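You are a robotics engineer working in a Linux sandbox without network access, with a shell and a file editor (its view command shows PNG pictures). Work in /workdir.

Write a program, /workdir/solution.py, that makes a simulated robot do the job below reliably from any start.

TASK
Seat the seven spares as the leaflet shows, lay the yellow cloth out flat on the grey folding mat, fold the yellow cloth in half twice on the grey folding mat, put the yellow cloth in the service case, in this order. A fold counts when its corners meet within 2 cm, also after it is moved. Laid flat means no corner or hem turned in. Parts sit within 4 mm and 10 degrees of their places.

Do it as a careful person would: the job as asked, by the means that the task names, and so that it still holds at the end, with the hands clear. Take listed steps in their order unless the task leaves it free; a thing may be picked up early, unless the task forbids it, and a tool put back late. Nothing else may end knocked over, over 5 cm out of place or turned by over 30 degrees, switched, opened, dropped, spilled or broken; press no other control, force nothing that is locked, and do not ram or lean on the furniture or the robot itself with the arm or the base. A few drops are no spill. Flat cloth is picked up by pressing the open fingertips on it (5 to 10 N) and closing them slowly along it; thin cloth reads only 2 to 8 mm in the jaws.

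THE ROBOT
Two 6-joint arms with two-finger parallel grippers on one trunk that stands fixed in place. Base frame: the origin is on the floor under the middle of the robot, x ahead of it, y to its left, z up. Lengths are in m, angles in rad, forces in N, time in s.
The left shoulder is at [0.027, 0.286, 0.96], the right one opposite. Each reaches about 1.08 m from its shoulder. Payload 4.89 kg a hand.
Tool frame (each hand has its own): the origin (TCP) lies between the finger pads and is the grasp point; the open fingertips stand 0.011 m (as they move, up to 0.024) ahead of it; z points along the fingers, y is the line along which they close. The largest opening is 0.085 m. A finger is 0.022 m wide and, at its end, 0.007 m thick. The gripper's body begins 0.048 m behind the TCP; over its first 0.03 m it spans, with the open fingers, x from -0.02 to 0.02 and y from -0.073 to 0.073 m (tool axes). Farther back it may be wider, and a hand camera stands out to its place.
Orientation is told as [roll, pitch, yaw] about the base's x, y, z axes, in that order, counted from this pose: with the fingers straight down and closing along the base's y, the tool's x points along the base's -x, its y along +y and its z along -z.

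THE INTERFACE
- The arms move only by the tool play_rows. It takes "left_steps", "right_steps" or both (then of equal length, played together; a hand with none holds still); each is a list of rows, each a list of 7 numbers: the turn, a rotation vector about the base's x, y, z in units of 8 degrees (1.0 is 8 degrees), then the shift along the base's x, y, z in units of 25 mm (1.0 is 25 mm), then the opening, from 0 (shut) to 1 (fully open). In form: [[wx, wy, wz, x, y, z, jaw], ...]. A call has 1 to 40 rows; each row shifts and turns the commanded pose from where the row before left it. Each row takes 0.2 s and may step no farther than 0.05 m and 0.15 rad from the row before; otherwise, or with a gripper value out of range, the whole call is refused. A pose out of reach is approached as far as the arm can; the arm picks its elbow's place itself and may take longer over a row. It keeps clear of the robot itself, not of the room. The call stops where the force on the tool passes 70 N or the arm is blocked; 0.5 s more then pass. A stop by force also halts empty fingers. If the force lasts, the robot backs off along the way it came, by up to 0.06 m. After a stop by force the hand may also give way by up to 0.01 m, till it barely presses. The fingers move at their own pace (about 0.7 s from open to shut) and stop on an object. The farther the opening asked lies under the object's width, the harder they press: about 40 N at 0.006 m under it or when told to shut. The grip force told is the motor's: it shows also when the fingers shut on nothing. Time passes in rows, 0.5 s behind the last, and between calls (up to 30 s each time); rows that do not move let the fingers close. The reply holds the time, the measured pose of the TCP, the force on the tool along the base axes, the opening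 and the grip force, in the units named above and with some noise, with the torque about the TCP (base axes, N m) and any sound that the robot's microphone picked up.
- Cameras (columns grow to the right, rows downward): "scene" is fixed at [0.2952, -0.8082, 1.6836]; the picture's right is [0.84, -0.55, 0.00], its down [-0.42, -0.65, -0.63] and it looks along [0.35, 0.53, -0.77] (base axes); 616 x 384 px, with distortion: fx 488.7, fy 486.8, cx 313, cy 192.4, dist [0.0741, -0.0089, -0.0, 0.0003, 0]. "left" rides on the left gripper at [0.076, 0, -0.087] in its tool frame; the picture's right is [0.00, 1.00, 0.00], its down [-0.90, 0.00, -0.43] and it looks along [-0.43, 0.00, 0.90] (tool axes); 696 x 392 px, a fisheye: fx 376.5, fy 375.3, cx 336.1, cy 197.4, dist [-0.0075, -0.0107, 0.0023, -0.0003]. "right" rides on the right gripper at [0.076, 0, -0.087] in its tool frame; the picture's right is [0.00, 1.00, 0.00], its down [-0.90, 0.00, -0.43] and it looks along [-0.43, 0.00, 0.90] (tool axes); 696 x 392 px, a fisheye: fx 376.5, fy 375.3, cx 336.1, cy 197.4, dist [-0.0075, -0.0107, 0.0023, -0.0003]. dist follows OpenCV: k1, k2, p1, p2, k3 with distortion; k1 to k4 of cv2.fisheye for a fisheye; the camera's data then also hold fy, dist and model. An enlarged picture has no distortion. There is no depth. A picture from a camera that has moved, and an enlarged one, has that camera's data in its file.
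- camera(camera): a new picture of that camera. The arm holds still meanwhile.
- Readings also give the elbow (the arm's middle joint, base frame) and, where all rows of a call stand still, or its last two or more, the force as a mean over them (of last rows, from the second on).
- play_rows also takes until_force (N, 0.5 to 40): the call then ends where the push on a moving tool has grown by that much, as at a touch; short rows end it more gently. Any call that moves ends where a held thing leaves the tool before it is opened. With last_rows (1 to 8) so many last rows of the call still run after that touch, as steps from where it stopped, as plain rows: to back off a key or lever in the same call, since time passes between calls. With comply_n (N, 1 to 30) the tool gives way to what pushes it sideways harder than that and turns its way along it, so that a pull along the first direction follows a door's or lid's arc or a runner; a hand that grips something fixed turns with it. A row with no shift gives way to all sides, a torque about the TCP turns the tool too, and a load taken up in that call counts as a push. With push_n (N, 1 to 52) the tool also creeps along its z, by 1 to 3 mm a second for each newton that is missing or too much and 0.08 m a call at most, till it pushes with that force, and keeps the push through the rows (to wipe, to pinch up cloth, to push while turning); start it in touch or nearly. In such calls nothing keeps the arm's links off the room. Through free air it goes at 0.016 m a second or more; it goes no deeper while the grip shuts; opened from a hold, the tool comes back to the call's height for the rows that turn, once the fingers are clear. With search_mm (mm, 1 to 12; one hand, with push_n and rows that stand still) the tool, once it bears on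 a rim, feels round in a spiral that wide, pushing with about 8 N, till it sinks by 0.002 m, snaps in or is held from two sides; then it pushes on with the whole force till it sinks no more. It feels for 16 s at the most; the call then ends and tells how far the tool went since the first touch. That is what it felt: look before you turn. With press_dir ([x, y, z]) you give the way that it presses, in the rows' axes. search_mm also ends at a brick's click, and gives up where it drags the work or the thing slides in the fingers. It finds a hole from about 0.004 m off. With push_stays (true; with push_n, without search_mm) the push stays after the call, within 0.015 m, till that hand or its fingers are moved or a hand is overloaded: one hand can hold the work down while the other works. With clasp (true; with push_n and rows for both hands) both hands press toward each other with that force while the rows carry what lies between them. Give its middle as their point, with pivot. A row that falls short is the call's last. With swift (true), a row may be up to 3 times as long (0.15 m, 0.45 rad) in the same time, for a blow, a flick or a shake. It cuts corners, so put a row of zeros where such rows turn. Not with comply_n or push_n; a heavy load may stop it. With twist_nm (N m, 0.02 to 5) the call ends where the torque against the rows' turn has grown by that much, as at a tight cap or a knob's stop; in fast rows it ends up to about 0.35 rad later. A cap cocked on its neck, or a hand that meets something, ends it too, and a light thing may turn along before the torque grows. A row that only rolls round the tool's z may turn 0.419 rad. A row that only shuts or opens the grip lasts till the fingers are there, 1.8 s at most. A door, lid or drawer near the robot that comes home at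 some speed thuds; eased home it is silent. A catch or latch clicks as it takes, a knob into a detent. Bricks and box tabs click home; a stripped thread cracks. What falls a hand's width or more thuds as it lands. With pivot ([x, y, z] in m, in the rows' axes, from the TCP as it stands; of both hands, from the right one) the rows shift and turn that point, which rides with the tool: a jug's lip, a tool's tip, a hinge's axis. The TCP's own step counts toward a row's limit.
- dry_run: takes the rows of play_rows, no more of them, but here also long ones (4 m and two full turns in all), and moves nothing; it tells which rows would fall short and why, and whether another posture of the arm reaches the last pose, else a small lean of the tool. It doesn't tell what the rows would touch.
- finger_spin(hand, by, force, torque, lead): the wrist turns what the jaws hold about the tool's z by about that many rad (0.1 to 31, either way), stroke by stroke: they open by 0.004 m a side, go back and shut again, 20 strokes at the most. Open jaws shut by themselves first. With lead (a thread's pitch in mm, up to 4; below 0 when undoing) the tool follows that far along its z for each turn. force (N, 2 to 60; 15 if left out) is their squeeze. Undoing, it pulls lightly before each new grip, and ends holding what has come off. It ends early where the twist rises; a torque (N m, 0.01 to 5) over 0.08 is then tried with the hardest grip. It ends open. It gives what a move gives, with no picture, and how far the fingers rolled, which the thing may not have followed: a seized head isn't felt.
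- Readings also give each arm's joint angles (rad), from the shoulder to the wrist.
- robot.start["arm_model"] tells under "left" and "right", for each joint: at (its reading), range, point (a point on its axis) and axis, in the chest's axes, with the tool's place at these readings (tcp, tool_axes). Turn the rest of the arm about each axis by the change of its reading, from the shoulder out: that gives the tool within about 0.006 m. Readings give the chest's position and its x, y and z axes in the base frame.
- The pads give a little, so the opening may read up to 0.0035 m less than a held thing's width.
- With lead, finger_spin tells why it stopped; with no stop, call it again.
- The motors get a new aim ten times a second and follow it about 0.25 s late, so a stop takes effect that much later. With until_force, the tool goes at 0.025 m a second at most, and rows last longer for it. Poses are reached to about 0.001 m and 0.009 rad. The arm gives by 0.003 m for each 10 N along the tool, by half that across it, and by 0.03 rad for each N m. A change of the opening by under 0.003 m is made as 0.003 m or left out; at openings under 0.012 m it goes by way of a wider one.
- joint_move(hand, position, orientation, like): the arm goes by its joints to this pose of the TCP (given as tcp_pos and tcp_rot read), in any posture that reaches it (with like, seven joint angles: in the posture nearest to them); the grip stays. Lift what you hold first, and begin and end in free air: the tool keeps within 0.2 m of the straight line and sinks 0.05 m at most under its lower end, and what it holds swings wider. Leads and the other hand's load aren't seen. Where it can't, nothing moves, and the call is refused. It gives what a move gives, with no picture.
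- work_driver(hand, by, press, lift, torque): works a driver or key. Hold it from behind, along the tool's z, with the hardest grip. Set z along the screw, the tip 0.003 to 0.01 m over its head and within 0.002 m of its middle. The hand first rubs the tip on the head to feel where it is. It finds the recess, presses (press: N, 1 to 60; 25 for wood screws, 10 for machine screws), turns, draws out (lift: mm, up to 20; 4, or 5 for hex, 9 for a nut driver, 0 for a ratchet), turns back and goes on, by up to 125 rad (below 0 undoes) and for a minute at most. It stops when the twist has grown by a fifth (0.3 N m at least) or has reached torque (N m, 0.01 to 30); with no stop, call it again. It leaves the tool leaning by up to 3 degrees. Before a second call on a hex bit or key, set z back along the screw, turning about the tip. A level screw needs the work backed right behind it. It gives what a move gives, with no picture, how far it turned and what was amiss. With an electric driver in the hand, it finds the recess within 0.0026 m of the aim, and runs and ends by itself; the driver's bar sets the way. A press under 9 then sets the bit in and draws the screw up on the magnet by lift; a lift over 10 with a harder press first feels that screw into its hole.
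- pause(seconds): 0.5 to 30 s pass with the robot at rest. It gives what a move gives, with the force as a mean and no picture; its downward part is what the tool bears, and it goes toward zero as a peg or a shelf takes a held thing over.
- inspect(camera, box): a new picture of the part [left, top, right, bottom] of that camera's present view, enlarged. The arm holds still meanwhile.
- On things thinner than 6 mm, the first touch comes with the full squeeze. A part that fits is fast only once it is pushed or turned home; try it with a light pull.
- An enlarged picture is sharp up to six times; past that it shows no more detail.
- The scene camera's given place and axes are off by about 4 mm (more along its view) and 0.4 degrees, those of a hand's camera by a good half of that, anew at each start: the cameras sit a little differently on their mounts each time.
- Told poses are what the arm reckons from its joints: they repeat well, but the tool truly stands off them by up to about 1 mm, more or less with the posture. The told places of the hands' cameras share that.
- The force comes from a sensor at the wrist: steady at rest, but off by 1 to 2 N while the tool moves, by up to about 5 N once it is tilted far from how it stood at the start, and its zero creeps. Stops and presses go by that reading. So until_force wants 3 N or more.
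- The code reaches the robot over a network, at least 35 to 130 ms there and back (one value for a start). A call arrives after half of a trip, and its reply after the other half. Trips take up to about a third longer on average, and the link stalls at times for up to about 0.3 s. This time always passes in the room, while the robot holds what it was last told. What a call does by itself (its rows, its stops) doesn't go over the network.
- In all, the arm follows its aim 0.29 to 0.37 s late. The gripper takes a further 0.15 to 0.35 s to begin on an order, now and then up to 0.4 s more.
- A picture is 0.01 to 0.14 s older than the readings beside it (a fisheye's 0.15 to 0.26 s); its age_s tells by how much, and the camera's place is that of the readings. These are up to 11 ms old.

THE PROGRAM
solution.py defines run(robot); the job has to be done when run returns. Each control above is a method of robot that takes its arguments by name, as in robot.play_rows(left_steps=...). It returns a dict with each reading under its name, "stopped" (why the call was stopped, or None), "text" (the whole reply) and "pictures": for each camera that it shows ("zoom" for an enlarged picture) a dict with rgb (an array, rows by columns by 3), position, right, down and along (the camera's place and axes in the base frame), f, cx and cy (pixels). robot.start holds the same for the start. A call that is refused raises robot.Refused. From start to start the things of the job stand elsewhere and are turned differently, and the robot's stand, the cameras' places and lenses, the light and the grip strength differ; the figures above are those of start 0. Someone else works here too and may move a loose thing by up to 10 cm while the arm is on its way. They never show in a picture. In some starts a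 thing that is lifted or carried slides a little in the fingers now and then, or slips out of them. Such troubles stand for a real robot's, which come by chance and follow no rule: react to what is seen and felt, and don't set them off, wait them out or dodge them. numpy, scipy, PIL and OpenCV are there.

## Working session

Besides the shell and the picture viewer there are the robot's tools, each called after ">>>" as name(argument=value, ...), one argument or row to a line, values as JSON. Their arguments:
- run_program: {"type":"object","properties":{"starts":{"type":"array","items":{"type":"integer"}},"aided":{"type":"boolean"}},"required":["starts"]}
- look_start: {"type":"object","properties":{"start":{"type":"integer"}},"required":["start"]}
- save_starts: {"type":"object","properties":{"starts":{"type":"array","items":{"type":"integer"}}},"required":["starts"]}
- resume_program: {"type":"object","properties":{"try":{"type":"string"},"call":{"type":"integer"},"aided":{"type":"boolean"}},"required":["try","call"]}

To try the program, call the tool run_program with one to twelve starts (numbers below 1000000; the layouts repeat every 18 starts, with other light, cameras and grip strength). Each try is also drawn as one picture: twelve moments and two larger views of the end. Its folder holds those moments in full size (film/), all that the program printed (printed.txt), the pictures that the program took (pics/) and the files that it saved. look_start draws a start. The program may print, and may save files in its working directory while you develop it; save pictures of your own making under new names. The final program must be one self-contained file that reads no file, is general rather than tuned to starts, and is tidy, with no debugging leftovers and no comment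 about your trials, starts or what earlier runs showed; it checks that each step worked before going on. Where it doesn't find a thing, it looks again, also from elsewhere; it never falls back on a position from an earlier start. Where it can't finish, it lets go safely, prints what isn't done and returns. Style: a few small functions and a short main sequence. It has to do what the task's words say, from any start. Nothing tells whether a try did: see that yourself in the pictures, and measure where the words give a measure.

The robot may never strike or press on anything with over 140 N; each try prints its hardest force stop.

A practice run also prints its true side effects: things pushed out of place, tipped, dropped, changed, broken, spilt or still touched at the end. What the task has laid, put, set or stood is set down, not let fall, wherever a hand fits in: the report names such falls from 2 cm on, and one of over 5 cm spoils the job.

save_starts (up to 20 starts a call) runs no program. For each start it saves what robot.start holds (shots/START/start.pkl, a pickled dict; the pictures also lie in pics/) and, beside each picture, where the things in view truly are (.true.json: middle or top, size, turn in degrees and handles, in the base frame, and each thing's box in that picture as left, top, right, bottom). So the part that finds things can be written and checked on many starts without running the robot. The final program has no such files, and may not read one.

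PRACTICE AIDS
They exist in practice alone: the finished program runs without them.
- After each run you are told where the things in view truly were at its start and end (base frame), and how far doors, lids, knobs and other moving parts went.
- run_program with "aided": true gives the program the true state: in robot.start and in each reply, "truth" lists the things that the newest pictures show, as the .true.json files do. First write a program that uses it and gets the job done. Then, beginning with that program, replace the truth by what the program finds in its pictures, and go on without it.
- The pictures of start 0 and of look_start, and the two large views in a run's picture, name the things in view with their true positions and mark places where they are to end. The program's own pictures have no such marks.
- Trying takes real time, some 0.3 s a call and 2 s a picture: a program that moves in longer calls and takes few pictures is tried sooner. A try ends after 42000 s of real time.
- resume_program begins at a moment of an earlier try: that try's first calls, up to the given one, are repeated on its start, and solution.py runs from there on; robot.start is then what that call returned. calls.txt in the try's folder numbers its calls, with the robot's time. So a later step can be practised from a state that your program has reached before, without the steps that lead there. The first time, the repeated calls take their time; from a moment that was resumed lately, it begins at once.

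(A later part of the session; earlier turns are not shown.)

```bash
cd /workdir; wc -l src/*.py; cat src/a_base.py src/f_fold.py
```

```text
   197 src/a_base.py
   135 src/b_see.py
   460 src/c_spares.py
   181 src/d_see.py
   326 src/e_flat.py
   184 src/f_fold.py
    17 src/m_cal.py
    13 src/m_cloth.py
    14 src/m_drop.py
    13 src/m_flat.py
    14 src/m_spares.py
    19 src/m_t1.py
    33 src/m_t2.py
    22 src/m_t3.py
    37 src/m_u1.py
    42 src/m_u2.py
    23 src/m_u3.py
    14 src/m_u4.py
    35 src/m_v1.py
    12 src/m_v2.py
    39 src/m_v3.py
    16 src/m_v4.py
    50 src/m_w1.py
    46 src/m_w2.py
    12 src/m_w3.py
     6 src/m_w4.py
    35 src/m_w5.py
    29 src/m_w6.py
    31 src/m_x1.py
    28 src/m_x2.py
    22 src/m_x3.py
    30 src/m_x4.py
    26 src/m_x5.py
    33 src/m_y1.py
    49 src/m_y2.py
    25 src/m_y3.py
    20 src/m_y4.py
    22 src/m_y5.py
    18 src/m_z1.py
    40 src/m_z2.py
    31 src/m_z3.py
    37 src/m_z4.py
    26 src/m_z5.py
     2 src/state.py
    54 src/x_dev.py
    47 src/x_prim.py
    20 src/x_u.py
    22 src/x_v.py
    52 src/x_w.py
  2659 total
"""Pack the service case: seat the seven spares, then flatten the cloth, fold it twice and stow it."""
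from collections import namedtuple
from itertools import chain, permutations
from types import SimpleNamespace

import cv2
import numpy as np
from scipy.ndimage import gaussian_filter1d, maximum_filter1d
from scipy.optimize import least_squares
from scipy.spatial.transform import Rotation
import pickle, time  #D
T0 = time.time()  #D
np.set_printoptions(precision=4, suppress=True, linewidth=200)  #D
def log(*a):  #D
    with open('log.txt', 'a') as f: print(*a, file=f)  #D

HANDS = ('left', 'right')
ARM_ROOT = {'left': np.array([0.06, 0.42, 0.96]), 'right': np.array([0.06, -0.42, 0.96])}
OPEN = 0.085
TABLE = 0.74


class Unfinished(Exception):
    """A step of the job could not be done."""


# ---------------------------------------------------------------- geometry

def wrap(angle, period=360):
    return (angle + period / 2) % period - period / 2


def heading(v):
    return np.degrees(np.arctan2(v[1], v[0]))


def along(degrees):
    return np.array([np.cos(np.radians(degrees)), np.sin(np.radians(degrees))])


def norm(v):
    return np.linalg.norm(v, axis=-1)


def unit(v):
    return np.asarray(v, float) / (norm(v)[..., None] + 1e-12)


def turned(points, degrees):
    c, s = along(degrees)
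    return np.asarray(points, float) @ np.array([[c, s], [-s, c]])


def placed(points, pose):
    """Points given in the frame of a thing at pose (x, y, turn), in the base frame."""
    return pose[:2] + turned(points, pose[2])


def local(points, pose):
    """The reverse of placed."""
    return turned(np.asarray(points)[..., :2] - pose[:2], -pose[2])


def axes(yaw, pitch=0, roll=0):
    """Tool axes; pitch swings the fingers forward and roll to the left, as seen at that yaw."""
    return Rotation.from_euler('yxz', [-pitch, roll, yaw], degrees=True).as_matrix() @ np.diag([-1, 1, -1])


def tip_ahead(opening):
    return np.interp(opening, [0, 0.02, 0.04, 0.06, OPEN], [0.0245, 0.024, 0.022, 0.0185, 0.011])


def reaches(hand, point, yaw, pitch=0, roll=0):
    """Whether the upper arm and forearm can span the way to the wrist in this pose."""
    fingers = axes(yaw, pitch, roll)[:, 2]
    wrist = point - 0.2421 * fingers - ARM_ROOT[hand]
    offset = np.degrees(np.arcsin(min(1, 0.134 / norm(wrist[:2]))))
    ahead = np.r_[along(heading(wrist) + (offset if hand == 'left' else -offset)), 0]
    link = unit(np.cross(fingers, [-ahead[1], ahead[0], 0]))
    span = wrist - 0.1 * link * np.sign(link @ ahead)
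    return np.hypot(span @ ahead, span[2]) < 0.797


def lean(hand, point, yaw, level=False):
    """The least (pitch, roll) that brings a point within reach; level keeps both fingertips equally high."""
    way = along(heading(point - ARM_ROOT[hand]) - yaw)
    if level:
        way = np.array([np.sign(way[0]), 0])
    return way * next((tilt for tilt in range(50) if reaches(hand, point, yaw, *way * tilt)), 50)


# ---------------------------------------------------------------- the robot

class Arms:
    """Moves and looks. A goal holds any of: p (place), by (shift), yaw, tilt (pitch, roll), w (opening)."""

    def __init__(self, robot):
        self.robot, self.reading = robot, robot.start
        if 'left_tcp_pos' not in self.reading: self.reading = robot.pause(seconds=0.5)  #D
        self.jaw = {hand: OPEN for hand in HANDS}
        self.jaw = {h: min(OPEN, self.width(h)) if self.width(h) > 0.012 else 0. for h in HANDS}  #D
        self.lens = {hand: robot.camera(camera=hand)['pictures'][hand] for hand in HANDS}
        self.mount = {hand: np.zeros(6) for hand in HANDS}
        self.n = 2; self.truth = None  #D

    def pos(self, hand):
        return np.array(self.reading[hand + '_tcp_pos'])

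    def angles(self, hand):
        pitch, roll, yaw = Rotation.from_euler('xyz', self.reading[hand + '_tcp_rot']).as_euler('yxz', degrees=True)
        middle = -35 if hand == 'left' else 35
        return np.array([middle + wrap(yaw - middle), -pitch, roll])

    def width(self, hand):
        return self.reading[hand + '_width']

    def say(s, tag, *hs):  #D
        for h in hs: log('%3d %4.0fs(%4.0f) %-8s %-5s p=%s a=%s w=%.4f F=%s g=%.0f' % (s.n, s.reading['clock'], time.time() - T0, tag, h, s.pos(h), s.angles(h).round(), s.width(h), np.array(s.reading[h + '_ft_force']), s.reading[h + '_finger_force']))  #D
    def thing(s, name):  #D
        return [t for t in s.truth or [] if name in t['name']]  #D
    def rows(self, legs, step):
        """Rows for the legs, each a dict of goals by hand, and where they end."""
        now = {hand: np.r_[self.pos(hand), self.angles(hand), self.jaw[hand]]
               for hand in HANDS if any(hand in leg for leg in legs)}
        rows = {hand: [] for hand in now}
        for leg in legs:
            then = {}
            for hand, old in now.items():
                goal = leg.get(hand, {})
                point = goal.get('p', old[:3]) + np.array(goal.get('by', (0, 0, 0)))
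                yaw = goal.get('yaw', old[3])
                tilt = goal.get('tilt', lean(hand, point, yaw) if 'p' in goal else old[4:6])
                then[hand] = np.r_[point, yaw, tilt, goal.get('w', old[6])]
            count = leg.get('n') or int(max(max(norm((then[h] - now[h])[:3]) / leg.get('step', step),
                                                norm((then[h] - now[h])[3:6]) / 7.5) for h in now)) + 1
            for hand in now:
                path = np.linspace(now[hand], then[hand], count + 1)
                for a, b in zip(path, path[1:]):
                    turn = Rotation.from_matrix(axes(*b[3:6]) @ axes(*a[3:6]).T).as_rotvec(degrees=True)
                    opening = b[6] if 'n' in leg else then[hand][6]
                    rows[hand].append(np.r_[turn / 8, (b - a)[:3] / 0.025, np.clip(opening / OPEN, 0, 1)].tolist())
            now = then
        return rows, now

    def move(self, *legs, step=0.045, **options):
        """Play the legs; tells whether every hand got to its goal."""
        rows, end = self.rows(legs, step)
        for first in range(0, len(next(iter(rows.values()))), 40):
            steps = {hand + '_steps': rows[hand][first:first + 40] for hand in rows}
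            self.reading = self.robot.play_rows(**steps, **options)
            self.n += 1  #D
            if self.reading['stopped']:
                if 'as much as was asked' not in self.reading['stopped']: log('  STOPPED', self.n, self.reading['stopped'])  #D
                break
        self.jaw.update({hand: end[hand][6] for hand in end})
        for h in end:  #D
            if norm(end[h][:3] - self.pos(h)) > 0.008 and not options: log('  SHORT', self.n, h, end[h], self.pos(h), self.angles(h), [l for l in self.reading['text'].split('\n') if not l.startswith(('left_', 'right_', 'chest', 'clock'))])  #D
        if 'sound' in self.reading['text'] or 'hear' in self.reading['text']: log('  SOUND', self.n, [l for l in self.reading['text'].split('\n') if 'sound' in l or 'hear' in l])  #D
        return not self.reading['stopped'] and all(norm(end[hand][:3] - self.pos(hand)) < 0.006 for hand in end)

    def go(self, hand, *goals, **options):
        return self.move(*[{hand: goal} for goal in goals], **options)

    def park(self, hand):
        """Lift a hand and draw it back to its own side."""
        here = self.pos(hand)
        self.go(hand, dict(p=[*here[:2], max(here[2], TABLE + 0.2)]),
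                dict(p=[0.38, 0.58 if hand == 'left' else -0.58, TABLE + 0.42], yaw=0))

    def look(self, hand, at=None, radius=None):
        """A still picture from a hand: its whole view, or enlarged round a point."""
        self.reading = self.robot.pause(seconds=0.5)
        if at is None:
            reply = self.robot.camera(camera=hand)
            self.n += 2; self.truth = reply.get('truth')  #D
            return trued(reply['pictures'][hand], self.mount[hand])
        frame = axes(*self.angles(hand))
        right, down, ahead = np.array([[0, 1, 0], [-0.9, 0, -0.43], [-0.43, 0, 0.9]]) @ frame.T
        view = dict(self.lens[hand], position=self.pos(hand) + frame @ [0.076, 0, -0.087],
                    right=right, down=down, along=ahead)
        rim = project(view, [np.add(at, [*radius * along(a), 0]) for a in range(0, 360, 30)])
        low = np.clip(rim.min(0), 0, [636, 332])
        high = np.clip(rim.max(0), low + 60, [696, 392])
        reply = self.robot.inspect(camera=hand, box=[int(v) for v in (*low, *high)])
        self.n += 2; self.truth = reply.get('truth')  #D
        return trued(reply['pictures']['zoom'], self.mount[hand])

    def view(self, hand, at, radius, height, yaw=0, pitch=0, back=0.03):
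        """Bring a hand as nearly over a point as it reaches, height above the table, and look at the point."""
        point = np.r_[at[:2] - along(yaw) * (back + height * np.tan(np.radians(pitch))), TABLE + height]
        while not reaches(hand, point, yaw, *lean(hand, point, yaw).clip(-10, 10) + [pitch, 0]):
            point[:2] -= 0.005 * unit(point[:2] - ARM_ROOT[hand][:2])
        tilt = (pitch, 0) if reaches(hand, point, yaw, pitch) else lean(hand, point, yaw).clip(-10, 10) + [pitch, 0]
        here = self.pos(hand)
        rise = [dict(p=[*here[:2], min(point[2], TABLE + 0.16)])] if here[2] < min(point[2], TABLE + 0.14) - 0.005 else []
        self.go(hand, *rise, dict(p=point, yaw=yaw, tilt=tilt))
        return self.look(hand, at, radius)


# ---------------------------------------------------------------- folding and stowing the cloth

RIDGE = 0.042


def straddle(grips, z, **leg):
    """A leg with the fingers open to both sides of each tip."""
    return fingers(grips, -RIDGE / 2, z, RIDGE, **leg)


def land(arms, grips, sweep=0):
    """Set the fingertips down on the grips; they come in from inside, along the hands' x, to sweep a curled hem outward."""
    def at(back, z, **leg):
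        middle = np.mean([tip.at for tip, *_ in grips.values()], 0)
        return straddle({hand: (tip._replace(at=tip.at + back * unit(middle - tip.at)), *rest) for hand, (tip, *rest) in grips.items()}, z, **leg)

    arms.move(at(sweep, 0.022, step=0.015), at(sweep, 0.012, n=2), at(0.2 * sweep, 0.005, n=4), at(0, 0.004, n=1))


def gather(arms, grips, sweep=0):
    """Pinch up a ridge of flat cloth between the fingers; tells whether all hands hold one."""
    for _ in range(3):
        empty = {hand: grip for hand, grip in grips.items() if not has_cloth(arms, hand)}
        if not hover(arms, straddle(empty, 0.004)):
            return False
        land(arms, empty, sweep)
        if SNAP > 1: [snap(arms, h, np.r_[g[0].at, 0.75], 0.06, 'land') for h, g in empty.items()]  #D
        close_along(arms, empty, each(empty, 7, w=0.014))
        arms.move(fingers(empty, 0, 0.02, n=3))
        arms.say('gathered', *empty)  #D
        if SNAP > 1: [snap(arms, h, np.r_[g[0].at, 0.76], 0.06, 'got') for h, g in empty.items()]  #D
        if has_cloth(arms, *grips):
            return True
    return False


def left_behind(arms, hand, tip, depth):
    """How much of the mat is still covered, down to a depth inside the edge that a hand has lifted."""
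    pic, pose = arms.look(hand, np.r_[tip.at, CLOTH_TOP], 0.06), np.r_[tip.at, heading(tip.out)]
    places = placed(np.dstack(np.mgrid[-depth:-0.001:0.001, -0.01:0.01:0.001]), pose)
    cv2.imwrite('sv_%03d_behind.jpg' % arms.n, pic['rgb'][::-1, ::-1, ::-1]); log('   behind %.2f' % (paint(sample(pic, places, CLOTH_TOP), 'yellow') > 0.5).mean()); truth_gaps(arms); pickle.dump((pic, tip.at, tip.out), open('bh_%03d.pkl' % arms.n, 'wb'))  #D
    return (paint(sample(pic, places, CLOTH_TOP), 'yellow') > 0.5).mean()


def gather_hems(arms, tip):
    """Gather both hems of the doubled cloth in the left hand; gives its grip or None. The upper layer would slide on the
    lower one, so the fingertips push it back, then rock onto their outer edges and drag the strip that they have bared."""
    def grip(inside, pitch=0):
        at = tip.at - (inside + 0.011 * along(pitch)[0]) * tip.out
        return {'left': (Tip(at, turned(tip.out, 90)), heading(tip.out) - 180, pitch)}

    for overhang in P.over, P.over + 0.003, P.over - 0.003:
        tip = hover(arms, straddle(grip(-overhang), 0.004)) and edge_near(arms, 'left', tip, lowest=True)
        if not tip:
            return None
        land(arms, grip(-overhang))
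        for _ in range(2):
            arms.move(each(['left'], 3), straddle(grip(P.inside), 0.003, n=5), each(['left'], 2), push_n=4)
            arms.say('slid', 'left')  #D
            tip = edge_near(arms, 'left', tip, lowest=True) or tip
        held = grip(P.inside, P.pitch)
        arms.move(straddle(held, 0.002, n=8), each(['left'], 2), push_n=4)
        if SNAP: arms.say('rocked', 'left'); snap(arms, 'left', np.r_[tip.at - 0.01 * tip.out, 0.75], 0.05, 'on')  #D
        close_along(arms, held, each(held, 7, w=0.014))
        arms.move(fingers(held, 0, 0.02, n=3))
        arms.say('hems', 'left')  #D
        if has_cloth(arms, 'left') and left_behind(arms, 'left', tip, 0.008) < 0.6:
            return held['left']
        arms.move(fingers(held, 0, 0.004, n=4))
        arms.move(each(held, 3), each(held, 7, w=RIDGE + 0.01), each(held, 3), push_n=4)
    return None


def drape(arms, scene, grips, slack):
    """Lift the cloth by the ridge that both hands hold, so that its halves hang together, and draw it down toward the robot."""
    span = grips['left'][0].at - grips['right'][0].at
    start, turn = grips['right'][0].at + span / 2, heading(span) - 90
    end = scene.mat[:2] + np.clip([0.48 - scene.mat[0], 0.3 * (0.11 - scene.mat[1])], [-0.155, -0.02], [-0.04, 0.02])
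    run_up = min(0.28, scene.mat[0] + 0.15 - end[0])

    def line(part, middle):
        return {hand: (Tip(middle + SIDE[hand] * (norm(span) - slack) / 2 * along(90 + part * turn), along(180 + part * turn)),
                       yaw - (1 - part) * turn, *pitch) for hand, (_, yaw, *pitch) in grips.items()}

    arms.move(fingers(line(1, start), 0, 0.04), fingers(line(1, start), 0, 0.15), step=0.015)
    arms.say('up', *HANDS)  #D
    arms.move(*[fingers(line(part, end + [run_up, 0] + part * (start - end - [run_up, 0])), 0, 0.15, 0, P.slant * (1 - part))
                for part in (0.75, 0.5, 0.25, 0)], step=0.02)
    if has_cloth(arms, *HANDS):
        if SNAP: sideview(arms, np.r_[end + [run_up, 0], 0.82], 'hang', 0.15)  #D
        crease = line(0, end)
        path = (run_up - 0.02, 0.135, P.slant), (0.6 * run_up, 0.105, P.slant), (0.1, 0.072, P.slant), (0.055, 0.04, 32), (0.023, 0.014, 45)
        arms.move(*[fingers(crease, inside, z, 0, slant) for inside, z, slant in path], step=0.015)
        arms.say('draped', *HANDS)  #D
        arms.move(fingers(crease, 0.023, 0.014, 0.04, 45, n=4), each(HANDS, 5), fingers(crease, -0.014, 0.014, 0.04, 45, n=5),
                  each(HANDS, 3), each(HANDS, 3, by=[0, 0, 0.04]))


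def fold_once(arms, scene, cloth):
    """Fold the flat cloth along its middle line from far to near."""
    near_right, far_right, far_left, near_left = corners_of(cloth)
    far, near = (far_right + far_left) / 2, (near_right + near_left) / 2
    yaw = heading(far - near)
    pitch = lean('left', np.r_[hem_at(far, near, 0.5 - P.span).at, MAT_TOP + 0.06], yaw, level=True)[0]
    grips = {hand: (hem_at(far, near, 0.5 - P.span * side), yaw, pitch) for hand, side in SIDE.items()}
    if gather(arms, grips, P.sweep):
        drape(arms, scene, grips, P.slack1)


def fold_again(arms, scene, cloth):
    """Fold the doubled cloth along the line from the middle of its hems to the middle of its crease."""
    near_right, far_right, far_left, near_left = corners_of(cloth)
    hems, crease = (far_right + far_left) / 2, (near_right + near_left) / 2
    out = unit(hems - crease)
    grips = dict(left=gather_hems(arms, Tip(hems, out)), right=(Tip(crease + 0.013 * out, turned(out, 90)), heading(out), 15))
    if grips['left'] and gather(arms, grips):
        drape(arms, scene, grips, P.slack2)
ROUNDS = 1; SNAP = 1; FORCE = 1; P = SimpleNamespace(bite=0.045, thick=0.0078, span=0.46, sweep=0.015, raised=0.005, slant=25, pitch=23, over=0.009, inside=0.003, slack1=0, slack2=0.006)  #D


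def stow(arms, scene, cloth):
    """Pinch all layers near the free corners, draw the folded cloth over the case's wall and lay it in the large compartment."""
    stand_by(arms, 'left', scene)
    scene.case = find_case(arms, scene.filled, scene.case)
    tip = hem_at(*corners_of(cloth)[:2], 0.5)
    hems = {'right': (tip, heading(tip.out) + 90)}
    goal = {'right': (Tip(placed([-0.057, -0.04], scene.case), along(scene.case[2] - 90)), scene.case[2])}
    if clearance(tip.at - 0.02 * tip.out, hems['right'][1], 0.05, MAT_TOP, scene) < 0.005 or not pinch(arms, hems, P.bite, P.thick):
        return
    arms.move(fingers(hems, 0.06, 0.06, step=0.01), fingers(goal, 0.06, 0.06, step=0.015))
    arms.move(fingers(goal, 0.008, 0.035), step=0.01)
    arms.move(fingers(goal, 0, 0.011), step=0.005, until_force=5)
    arms.say('stowed', 'right')  #D
    arms.move(fingers(goal, -0.022, 0.013, 0.026, n=4), each(goal, 4), each(goal, 4, by=[0, 0, 0.07]))


def has_shape(cloth, across, deep):
    """Whether the cloth covers just the rectangle that it should: layers that are out of line stand out of it."""
    misses = sides_of(corners_of(cloth)) - [deep, across, deep, across]
    log('   SHAPE', (misses * 1000).round(1), 'fill %.3f' % (cloth.area * CLOTH ** 2 / (across * deep)))  #D
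    return -0.012 < misses.min() and misses.max() < 0.012 and cloth.area * CLOTH ** 2 > 0.92 * across * deep


def folds_seen(cloth, scene):
    """How often the cloth lies neatly folded: 0, 1 or 2 times on the mat, 3 for twice in the case; None if in no such way."""
    if cloth.area < 0.4 and abs(local(cloth.outline, scene.case) + [0.059, 0]).max() < 0.095:
        return 3 if has_shape(cloth, 0.14, 0.14) else None
    if not in_place(cloth, scene):
        return None
    if cloth.area < 0.4:
        return 2 if has_shape(cloth, 0.14, 0.14) else None
    if cloth.area < 0.7:
        return 1 if has_shape(cloth, 0.277, 0.139) else None
    return 0 if lies_flat(cloth, scene) else None


def pack_cloth(arms, scene):
    """Flatten, fold twice and stow the cloth. A step that changed nothing is repeated; after one that spoilt it, all begins anew."""
    at = placed([0, 0.28], scene.mat)
    for _ in range(ROUNDS):
        cloth, stage = flatten(arms, scene, at), 0
        log('FLAT', arms.n, round(arms.reading['clock'])); truth_gaps(arms)  #D
        for _ in range(7):
            (fold_once, fold_again, stow)[stage](arms, scene, cloth)
            release(arms)
            cloth = find_cloth(arms, scene, placed(*[([-0.07, 0], scene.mat), ([-0.07, -0.07], scene.mat), ([-0.059, 0], scene.case)][stage]))
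            seen, at = folds_seen(cloth, scene), cloth.outline.mean(0)
            log(('FOLD1', 'FOLD2', 'STOW')[stage], seen, arms.n, round(arms.reading['clock'])); truth_gaps(arms)  #D
            if SNAP: sideview(arms, np.r_[at, 0.75], 'f%d' % stage, 0.15 if stage == 0 else 0.1)  #D
            if seen is None and cloth.area < (0.62, 0.34, 0)[stage] and FORCE: seen = stage + 1  #D
            if seen not in (stage, stage + 1):
                break
            if seen == 3:
                return
            stage = seen
    raise Unfinished('the cloth could not be folded and stowed')


def truth_gaps(arms):  #D
    for t in arms.thing('yellow cloth'):  #D
        C = np.array(t['own_corners']); P = (0, 1), (2, 3), (1, 2), (3, 0), (0, 2), (1, 3)  #D
        log('   GAPS', [round(norm(C[i] - C[j]) * 1000) for i, j in P], '2d', [round(norm((C[i] - C[j])[:2]) * 1000) for i, j in P], 'z', ((C[:, 2] - 0.743) * 1000).round(), t['lies_open'])  #D
```

```bash
cd /workdir; cat src/e_flat.py
```

```text
# ---------------------------------------------------------------- handling the cloth

BITE = 0.037
CAP = [1e9]  #D


def cloth_place(scene):
    """Where the flat cloth's middle is to be: on the mat, a little toward where both arms reach best."""
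    return scene.mat[:2] + [np.clip(0.3 * (0.6 - scene.mat[0]), -0.012, 0.012), 0]


def far_yaws(scene):
    """The hands' yaws at the far hem. Where the right one must lean, its camera is turned away from the case."""
    return dict(left=-90, right=90 if reaches('right', np.r_[cloth_place(scene) + [0.12, -0.085], TABLE + 0.05], 90, 6) else -90)


def finger_goal(hand, inside, z, opening, slant, tip, yaw, pitch=0):
    """The goal with the outer fingertip inside a tip of the cloth, the lower one z over the mat and the hand slanted outward.
    The slant gives way to the trunk and to the arm's reach."""
    side = np.sign(along(yaw + 90) @ tip.out)
    out = side * along(yaw + 90)
    if (slant * out)[0] < -5:
        slant = np.clip(slant, *np.array([-1, 1]) * np.interp(tip.at[0] - inside * out[0], [0.37, 0.47], [18, 45]))
    toward = np.sign(along(yaw) @ (tip.at - ARM_ROOT[hand][:2]))
    slants = np.linspace(slant, np.clip(slant, -10, 10), 20)
    for pitch, slant in [(pitch, less) for less in slants] + [(pitch + toward * more, slants[-1]) for more in range(51)]:
        frame = axes(yaw, pitch, -side * slant)
        middle = tip.at - out * (inside + opening / 2 * np.cos(np.radians(slant)))
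        rise = z + (opening / 2 + 0.007) * abs(frame[2, 1]) + 0.008 * abs(frame[2, 0])
        point = np.r_[middle, MAT_TOP + rise] - frame[:, 2] * tip_ahead(opening)
        if reaches(hand, point + [0, 0, 0.025], yaw, pitch, -side * slant):
            break
    return dict(p=point, yaw=yaw, tilt=(pitch, -side * slant), w=opening)


def fingers(grips, inside, z, opening=0, slant=0, **leg):
    """A leg of finger goals for grips, which give each hand its tip, its yaw and perhaps a pitch."""
    return {**{hand: finger_goal(hand, inside, z, opening, slant, *grip) for hand, grip in grips.items()}, **leg}


def each(hands, n=None, **goal):
    return {**dict.fromkeys(hands, goal), 'n': n} if n else dict.fromkeys(hands, goal)


def has_cloth(arms, *hands):
    return all(arms.jaw[hand] == 0 and arms.width(hand) > 0.0009 for hand in hands)


def hand_yaw(hand, tip, usual, scene):
    """The yaw that closes the fingers most nearly across a tip, near the usual one, and what it costs in awkwardness."""
    points = obstacles(scene)

    def cost(yaw):
        pitch = abs(lean(hand, np.r_[tip.at, MAT_TOP + 0.05], yaw, level=True)[0])
        room = clearance(tip.at - 0.015 * tip.out, yaw, 0.042, MAT_TOP, scene)
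        camera = norm(points - [*tip.at - 0.076 * along(yaw), TABLE + 0.11 - 0.0015 * pitch]).min()
        return (abs(wrap(yaw - 90 - heading(tip.out), 180)) / 30 + max(0, abs(yaw - usual) - 75) / 30 + max(0, pitch - 20) / 5
                + 9 * (room < 0.003) + 9 * (camera < 0.035))

    yaws = -35 * SIDE[hand] + wrap(heading(tip.out) + np.arange(0, 360, 15) + 35 * SIDE[hand])
    return min((cost(yaw), yaw) for yaw in yaws if abs(yaw + 35 * SIDE[hand]) < 145)[::-1]


def hover(arms, goals):
    """Bring hands from wherever they are to 5 cm over their goals; tells whether they got there."""
    far = {hand: norm((arms.pos(hand) - goal['p'])[:2]) > 0.06 for hand, goal in goals.items()}
    rise = {hand: dict(by=[0, 0, max(0, TABLE + 0.06 + 0.1 * far[hand] - arms.pos(hand)[2])]) for hand in goals}
    high = [{hand: dict(goals[hand], by=[0, 0, 0.14]) for hand in goals if far[hand]}] * any(far.values())
    return arms.move(rise, *high, {hand: dict(goal, by=[0, 0, 0.05]) for hand, goal in goals.items()})


def close_along(arms, hands, *legs):
    """Press the fingertips on the cloth and shut them along it by way of the legs."""
    arms.move(each(hands, 4), *legs, each(hands, w=0), push_n=7)
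    if arms.reading['stopped']:
        arms.move(each(hands, w=0), push_n=7)


def pinch(arms, grips, bite=BITE, thick=0.0012):
    """Pinch the cloth at its edge: one finger presses on it while the other, down on the mat, ploughs the edge up against that one."""
    def jaws(opening, z=0.003, **leg):
        slant = min(17, np.degrees(thick / (opening + 0.007)))
        return fingers(empty, bite - opening, z, opening, slant, **leg)

    wide = bite + 0.003
    for _ in range(3):
        empty = {hand: grip for hand, grip in grips.items() if not has_cloth(arms, hand)}
        if not hover(arms, jaws(wide)):
            return False
        empty = {hand: (edge_near(arms, hand, tip), yaw) for hand, (tip, yaw) in empty.items()}
        if any(tip is None for tip, _ in empty.values()):
            return False
        arms.move(jaws(wide, 0.03))
        arms.move(jaws(wide, 0.009, step=0.005), jaws(wide, step=0.0021), until_force=8)
        if any(arms.pos(hand)[2] > goal['p'][2] + 0.012 for hand, goal in jaws(wide).items()):
            log('   LANDED HIGH')  #D
            arms.move(each(empty, 2, by=[0, 0, 0.04]))
            return False
        close_along(arms, empty, *[jaws(opening, n=2) for opening in np.linspace(wide, 0.015, 4)[1:]])
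        arms.say('shut', *empty)  #D
        arms.move(each(empty, 2, by=[0, 0, 0.02 if thick < 0.002 else 0.01]))
        arms.say('pinch', *empty)  #D
        if has_cloth(arms, *grips):
            return True
    return False


def release(arms):
    """Lower whatever holds the cloth to the table, open it and lift it clear."""
    for hand in HANDS:
        if arms.jaw[hand] == 0:
            if has_cloth(arms, hand) and arms.pos(hand)[2] > TABLE + 0.05:
                arms.go(hand, dict(p=[*arms.pos(hand)[:2], TABLE + 0.04]), step=0.005, until_force=4)
            arms.go(hand, dict(w=0.04), dict(by=[0, 0, 0.06]))


def visit(arms, scene, tips):
    """For each tip that can be got at, a grip of the nearer hand, with the other one out of its way."""
    for tip in sorted(tips, key=lambda tip: (tip.at[1] > scene.mat[1] - 0.05, heading(tip.out))):
        hand = 'left' if tip.at[1] > scene.mat[1] - 0.05 else 'right'
        yaw, cost = hand_yaw(hand, tip._replace(at=tip.at + 0.01 * tip.out), arms.angles(hand)[0], scene)
        log('   visit', hand, tip.at, round(heading(tip.out)), round(tip.flaw * 1000), round(yaw), round(cost, 1))  #D
        if cost < 6:
            stand_by(arms, HANDS[hand == 'left'], scene)
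            yield {hand: (tip, yaw)}, tip.flaw


def iron(arms, grip, depth):
    """Pin the cloth with one finger, skim outward with the other and press it down on what is turned up."""
    def spread(opening, z=0.002, skim=0.004, **leg):
        return fingers(grip, pin - opening, z, opening, -np.degrees(skim / (opening + 0.007)), **leg)

    pin = np.clip(depth + 0.04, 0.06, 0.09)
    if hover(arms, spread(0.016)):
        arms.move(spread(0.016, 0.015, step=0.02), spread(0.016, n=3))
        strokes = [spread(opening, n=3) for opening in np.linspace(0.016, pin - 0.012, 5)[1:]]
        arms.move(each(grip, 3), *strokes, each(grip, 2), spread(pin - 0.012, skim=0, n=4), each(grip, 3), push_n=6)
        arms.move(each(grip, 3, by=[0, 0, 0.05]))


def uncurl(arms, grip, height):
    """Bend a raised corner the other way: press its tip down and push it back a little, so that the cloth behind it arches."""
    inside, push = 0.004 - 0.6 * height, np.clip(height, 0.007, 0.012)
    if hover(arms, fingers(grip, inside + 0.02, 0, 0.026)):
        path = (0.02, 0.02, 2), (0.016, 0.012, 2), (0.002, 0.005, 4), (0, 0.004, 1)
        arms.move(*[fingers(grip, inside + more, z, 0.026, n=n) for more, z, n in path])
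        arms.move(each(grip, 4), fingers(grip, inside + push, 0.003, 0.026 - push, n=4), each(grip, 4), push_n=6)
        arms.move(each(grip, 3, by=[0, 0, 0.05]))


# ---------------------------------------------------------------- laying the cloth flat

def trail(arms, scene, hand):
    """Let the cloth hang from one hand and draw it out along the mat; tells whether it is still held."""
    def at(y, z):
        return dict(p=[scene.mat[0] - 0.03, scene.mat[1] + y, z], yaw=0)

    here = arms.pos(hand)
    arms.go(hand, dict(p=[*(here[:2] + at(-0.12, 0)['p'][:2]) / 2, TABLE + 0.36]), at(-0.17, TABLE + 0.43), step=0.04)
    if has_cloth(arms, hand):
        arms.go(hand, at(-0.05, TABLE + 0.36), at(0.22, TABLE + 0.08), at(0.28, TABLE + 0.035), step=0.035)
    arms.say('trailed', hand)  #D
    return has_cloth(arms, hand)


def lay(arms, scene, by_corners):
    """Spread the cloth between both hands, let it hang before the table, draw it over the edge onto the mat and let go."""
    start, span = (arms.pos('left') + arms.pos('right'))[:2] / 2, (arms.pos('left') - arms.pos('right'))[:2]
    yaws = dict(left=-90, right=90) if by_corners else far_yaws(scene)
    width, turn = norm(span), wrap(heading(span) - 90)
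    edge, (x, y) = scene.mat[0] - 0.218, cloth_place(scene)

    def both(x, z, y=y, skew=0):
        return {hand: dict(p=[*[x, y] + side * along(90 + skew) * width / 2, TABLE + z], yaw=yaws[hand]) for hand, side in SIDE.items()}

    legs = []
    for part in 0.25, 0.5, 0.75, 1:
        at = start + part * ([edge + 0.1, y] - start)
        legs.append(both(at[0], min(0.34, 0.06 + 0.4 * part), at[1], (1 - part) * turn))
        for hand in HANDS:
            legs[-1][hand]['yaw'] += (1 - part) * (arms.angles(hand)[0] - yaws[hand])
    arms.move(*legs, step=0.04)
    log('   span before %.3f' % width)  #D
    width = max(width, 0.3) if by_corners else width + 0.015
    arms.move(both(edge + 0.1, 0.34), step=0.005, until_force=3)
    arms.say('taut', *HANDS)  #D
    width = arms.pos('left')[1] - arms.pos('right')[1] - 0.005
    log('   span %.3f' % width)  #D
    if has_cloth(arms, *HANDS):
        arms.move(both(edge - 0.04, 0.33), both(edge - 0.04, 0.14))
        arms.move(both(edge + 0.05, 0.08 if by_corners else 0.1), step=0.04)
    if by_corners:
        end, short = x + CLOTH / 2 - np.clip((CLOTH - width) / 2, 0.012, 0.035), both(x + 0.035, 0.05)
        yaws = dict(left=-45, right=45)
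        arms.move(dict(short, step=0.035), both(end, 0.04), step=0.02)
    else:
        hems = {hand: (Tip(np.array([x + CLOTH / 2, y + side * width / 2]), along(0)), yaws[hand]) for hand, side in SIDE.items()}
        arms.move(fingers(hems, 0.1, 0.08, step=0.03), fingers(hems, BITE, 0.05, step=0.015))
        arms.move(each(HANDS, w=OPEN), each(HANDS, 3), each(HANDS, 3, by=[0.02, 0, 0.02]))
    arms.say('laid', *HANDS)  #D


def near_hem(cloth, scene):
    """Grips on the near hem of a cloth that is nearly open, away from its corners, or None if the hands cannot get there."""
    near_right, _, _, near_left = corners_of(cloth)
    turn, length = heading(near_left - near_right) - 90, norm(near_left - near_right)
    tips = {hand: hem_at(near_left, near_right, 0.5 - side * 0.093 / length) for hand, side in SIDE.items()}
    fits = {hand: hand_yaw(hand, tip, far_yaws(scene)[hand] + turn, scene) for hand, tip in tips.items()}
    log('   hem', tips['left'].at, tips['right'].at, fits)  #D
    if length > 0.24 and max(cost for _, cost in fits.values()) < 3:
        return {hand: (tip, fits[hand][0]) for hand, tip in tips.items()}
    return None


def best_pair(cloth, scene, failed):
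    """Grips at the two tips most like neighbouring corners, or None."""
    pairs = []
    for a, b in permutations(cloth.tips, 2):
        span = a.at - b.at
        if 0.18 < norm(span) < 0.3 and abs(wrap(heading(span) - 80)) < 90:
            beyond = cross(span, cloth.outline.mean(0) - b.at) < 0
            first, second = (a, b) if beyond else (b, a)
            hem = np.roll(cloth.outline, -first.index, 0)[:(second.index - first.index) % len(cloth.outline)]
            cost = a.flaw + b.flaw + max(0, abs(norm(span) - CLOTH) - 0.005) / 0.015 + abs(wrap(heading(span) - 90)) / 60
            cost += abs(cross(hem - b.at, unit(span))).max() / 0.015 + 4 * (tries_at(a.at, failed) + tries_at(b.at, failed))
            pairs.append((cost + (not beyond), len(pairs), dict(left=a, right=b), heading(span)))
    for cost, _, tips, way in sorted(pairs)[:4]:
        fits = {hand: hand_yaw(hand, tip, way - 180 * (hand == 'left'), scene) for hand, tip in tips.items()}
        log('   pair %.1f' % cost, tips['left'].at, tips['right'].at, fits)  #D
        if max(cost for _, cost in fits.values()) < 3:
            return {hand: (tip, fits[hand][0]) for hand, tip in tips.items()}
    return None


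def best_corner(cloth, scene, last, failed):
    """A grip for one hand at the likeliest corner, far from the last grip if there was one, or None."""
    grips = []
    for tip in cloth.tips:
        hand = 'left' if tip.at[1] > scene.mat[1] - 0.2 and norm(tip.at - ARM_ROOT['left'][:2]) < norm(tip.at - ARM_ROOT['right'][:2]) + 0.15 else 'right'
        yaw, cost = hand_yaw(hand, tip, 0, scene)
        if cost < 8:
            cost += tip.flaw - sum(norm(tip.at - place) for place in last) / 0.02 + 9 * tries_at(tip.at, failed)
            grips.append((cost, len(grips), {hand: (tip, yaw)}))
    log('   corner', grips and min(grips))  #D
    return min(grips)[2] if grips else None


def neighbour(arms, scene):
    """With the cloth trailing from a corner in the left hand, a grip for the right at the next corner or the hem near it, or None."""
    held = arms.pos('left')[:2]
    cloth = see_cloth(arms, scene, held - [0, 0.2], 'right')
    if cloth is None or norm(cloth.outline - held).max() < 0.3:
        return None
    reach = norm(cloth.outline - held)
    axis, ring = unit(cloth.outline[reach.argmax()] - held), np.flatnonzero(abs(reach - 0.26) < 0.02)
    widest = ring[abs(cross(cloth.outline[ring] - held, axis)).argmax()]
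    hem = hem_at(*cloth.outline.take([widest - 8, widest + 8], 0, mode='wrap'), 0.5)._replace(flaw=1.5)
    tip = min([hem] + [tip for tip in cloth.tips if 0.21 < norm(tip.at - held) < 0.28], key=lambda tip: tip.flaw)
    yaw, cost = hand_yaw('right', tip, heading(held - tip.at), scene)
    log('   neighbour', tip, yaw, cost)  #D
    return {'right': (tip, yaw)} if cost < 4 else None


def in_place(cloth, scene):
    """Whether the cloth lies about square on the mat and within its edges."""
    corners = local(corners_of(cloth), scene.mat)
    return abs(corners).max() < 0.176 and abs(wrap(heading(corners[1] - corners[0]))) < 10


def lies_flat(cloth, scene):
    return in_place(cloth, scene) and abs(sides_of(corners_of(cloth)) - CLOTH - 0.003).max() < 0.011 and not flaws(cloth, 0.018)


def smooth(arms, scene, cloth):
    """Iron out what is turned in on the open cloth and flatten its raised corners; gives the cloth as it then lies."""
    turned_in = flaws(cloth, 0.012, seams(cloth))
    if 0 < len(turned_in) <= 6:
        for job in visit(arms, scene, turned_in):
            iron(arms, *job)
        cloth = find_cloth(arms, scene, cloth_place(scene))
    for _ in range(2):
        raised = lies_flat(cloth, scene) and [tip for tip in corner_tips(arms, scene, cloth) if tip.flaw > P.raised]
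        if not raised:
            break
        for job in visit(arms, scene, raised):
            uncurl(arms, *job)
        cloth = find_cloth(arms, scene, cloth_place(scene))
    return cloth


def flatten(arms, scene, at):
    """Lay the cloth out flat on the mat, taking it up again by better corners, and at last by a hem, until it is."""
    last, failed, areas = [], [], [0]
    for _ in range(30):
        if arms.reading['clock'] > CAP[0]: break  #D
        cloth = find_cloth(arms, scene, at)
        at = cloth_place(scene)
        if cloth.area > 0.93 and in_place(cloth, scene):
            cloth = smooth(arms, scene, cloth)
            if lies_flat(cloth, scene):
                return cloth
        gaining = cloth.area > 0.5 and (len(areas) < 3 or cloth.area > min(0.94 + 0.1 * (len(areas) > 6), max(areas[:-1]) + 0.04))
        hem = gaining and cloth.area > 0.85 and not failed and near_hem(cloth, scene)
        grips = hem or gaining and best_pair(cloth, scene, failed) or best_corner(cloth, scene, last, failed)
        if not grips:
            break
        if len(grips) == 1:
            stand_by(arms, HANDS['left' in grips], scene)
        if not pinch(arms, grips):
            failed += [tip.at for hand, (tip, _) in grips.items() if not has_cloth(arms, hand)]
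            release(arms)
            stand_by(arms, 'left', scene)
            scene.case = find_case(arms, scene.filled, scene.case)
        elif len(grips) == 2:
            lay(arms, scene, not hem)
            last, failed, areas = [], [], areas + [cloth.area]
        else:
            last, failed, areas = [arms.pos(hand)[:2] for hand in grips if trail(arms, scene, hand)], [], [0]
            grips = has_cloth(arms, 'left') and neighbour(arms, scene)
            if grips and pinch(arms, grips):
                lay(arms, scene, True)
                last = []
        release(arms)
    raise Unfinished('the cloth could not be laid flat')
```

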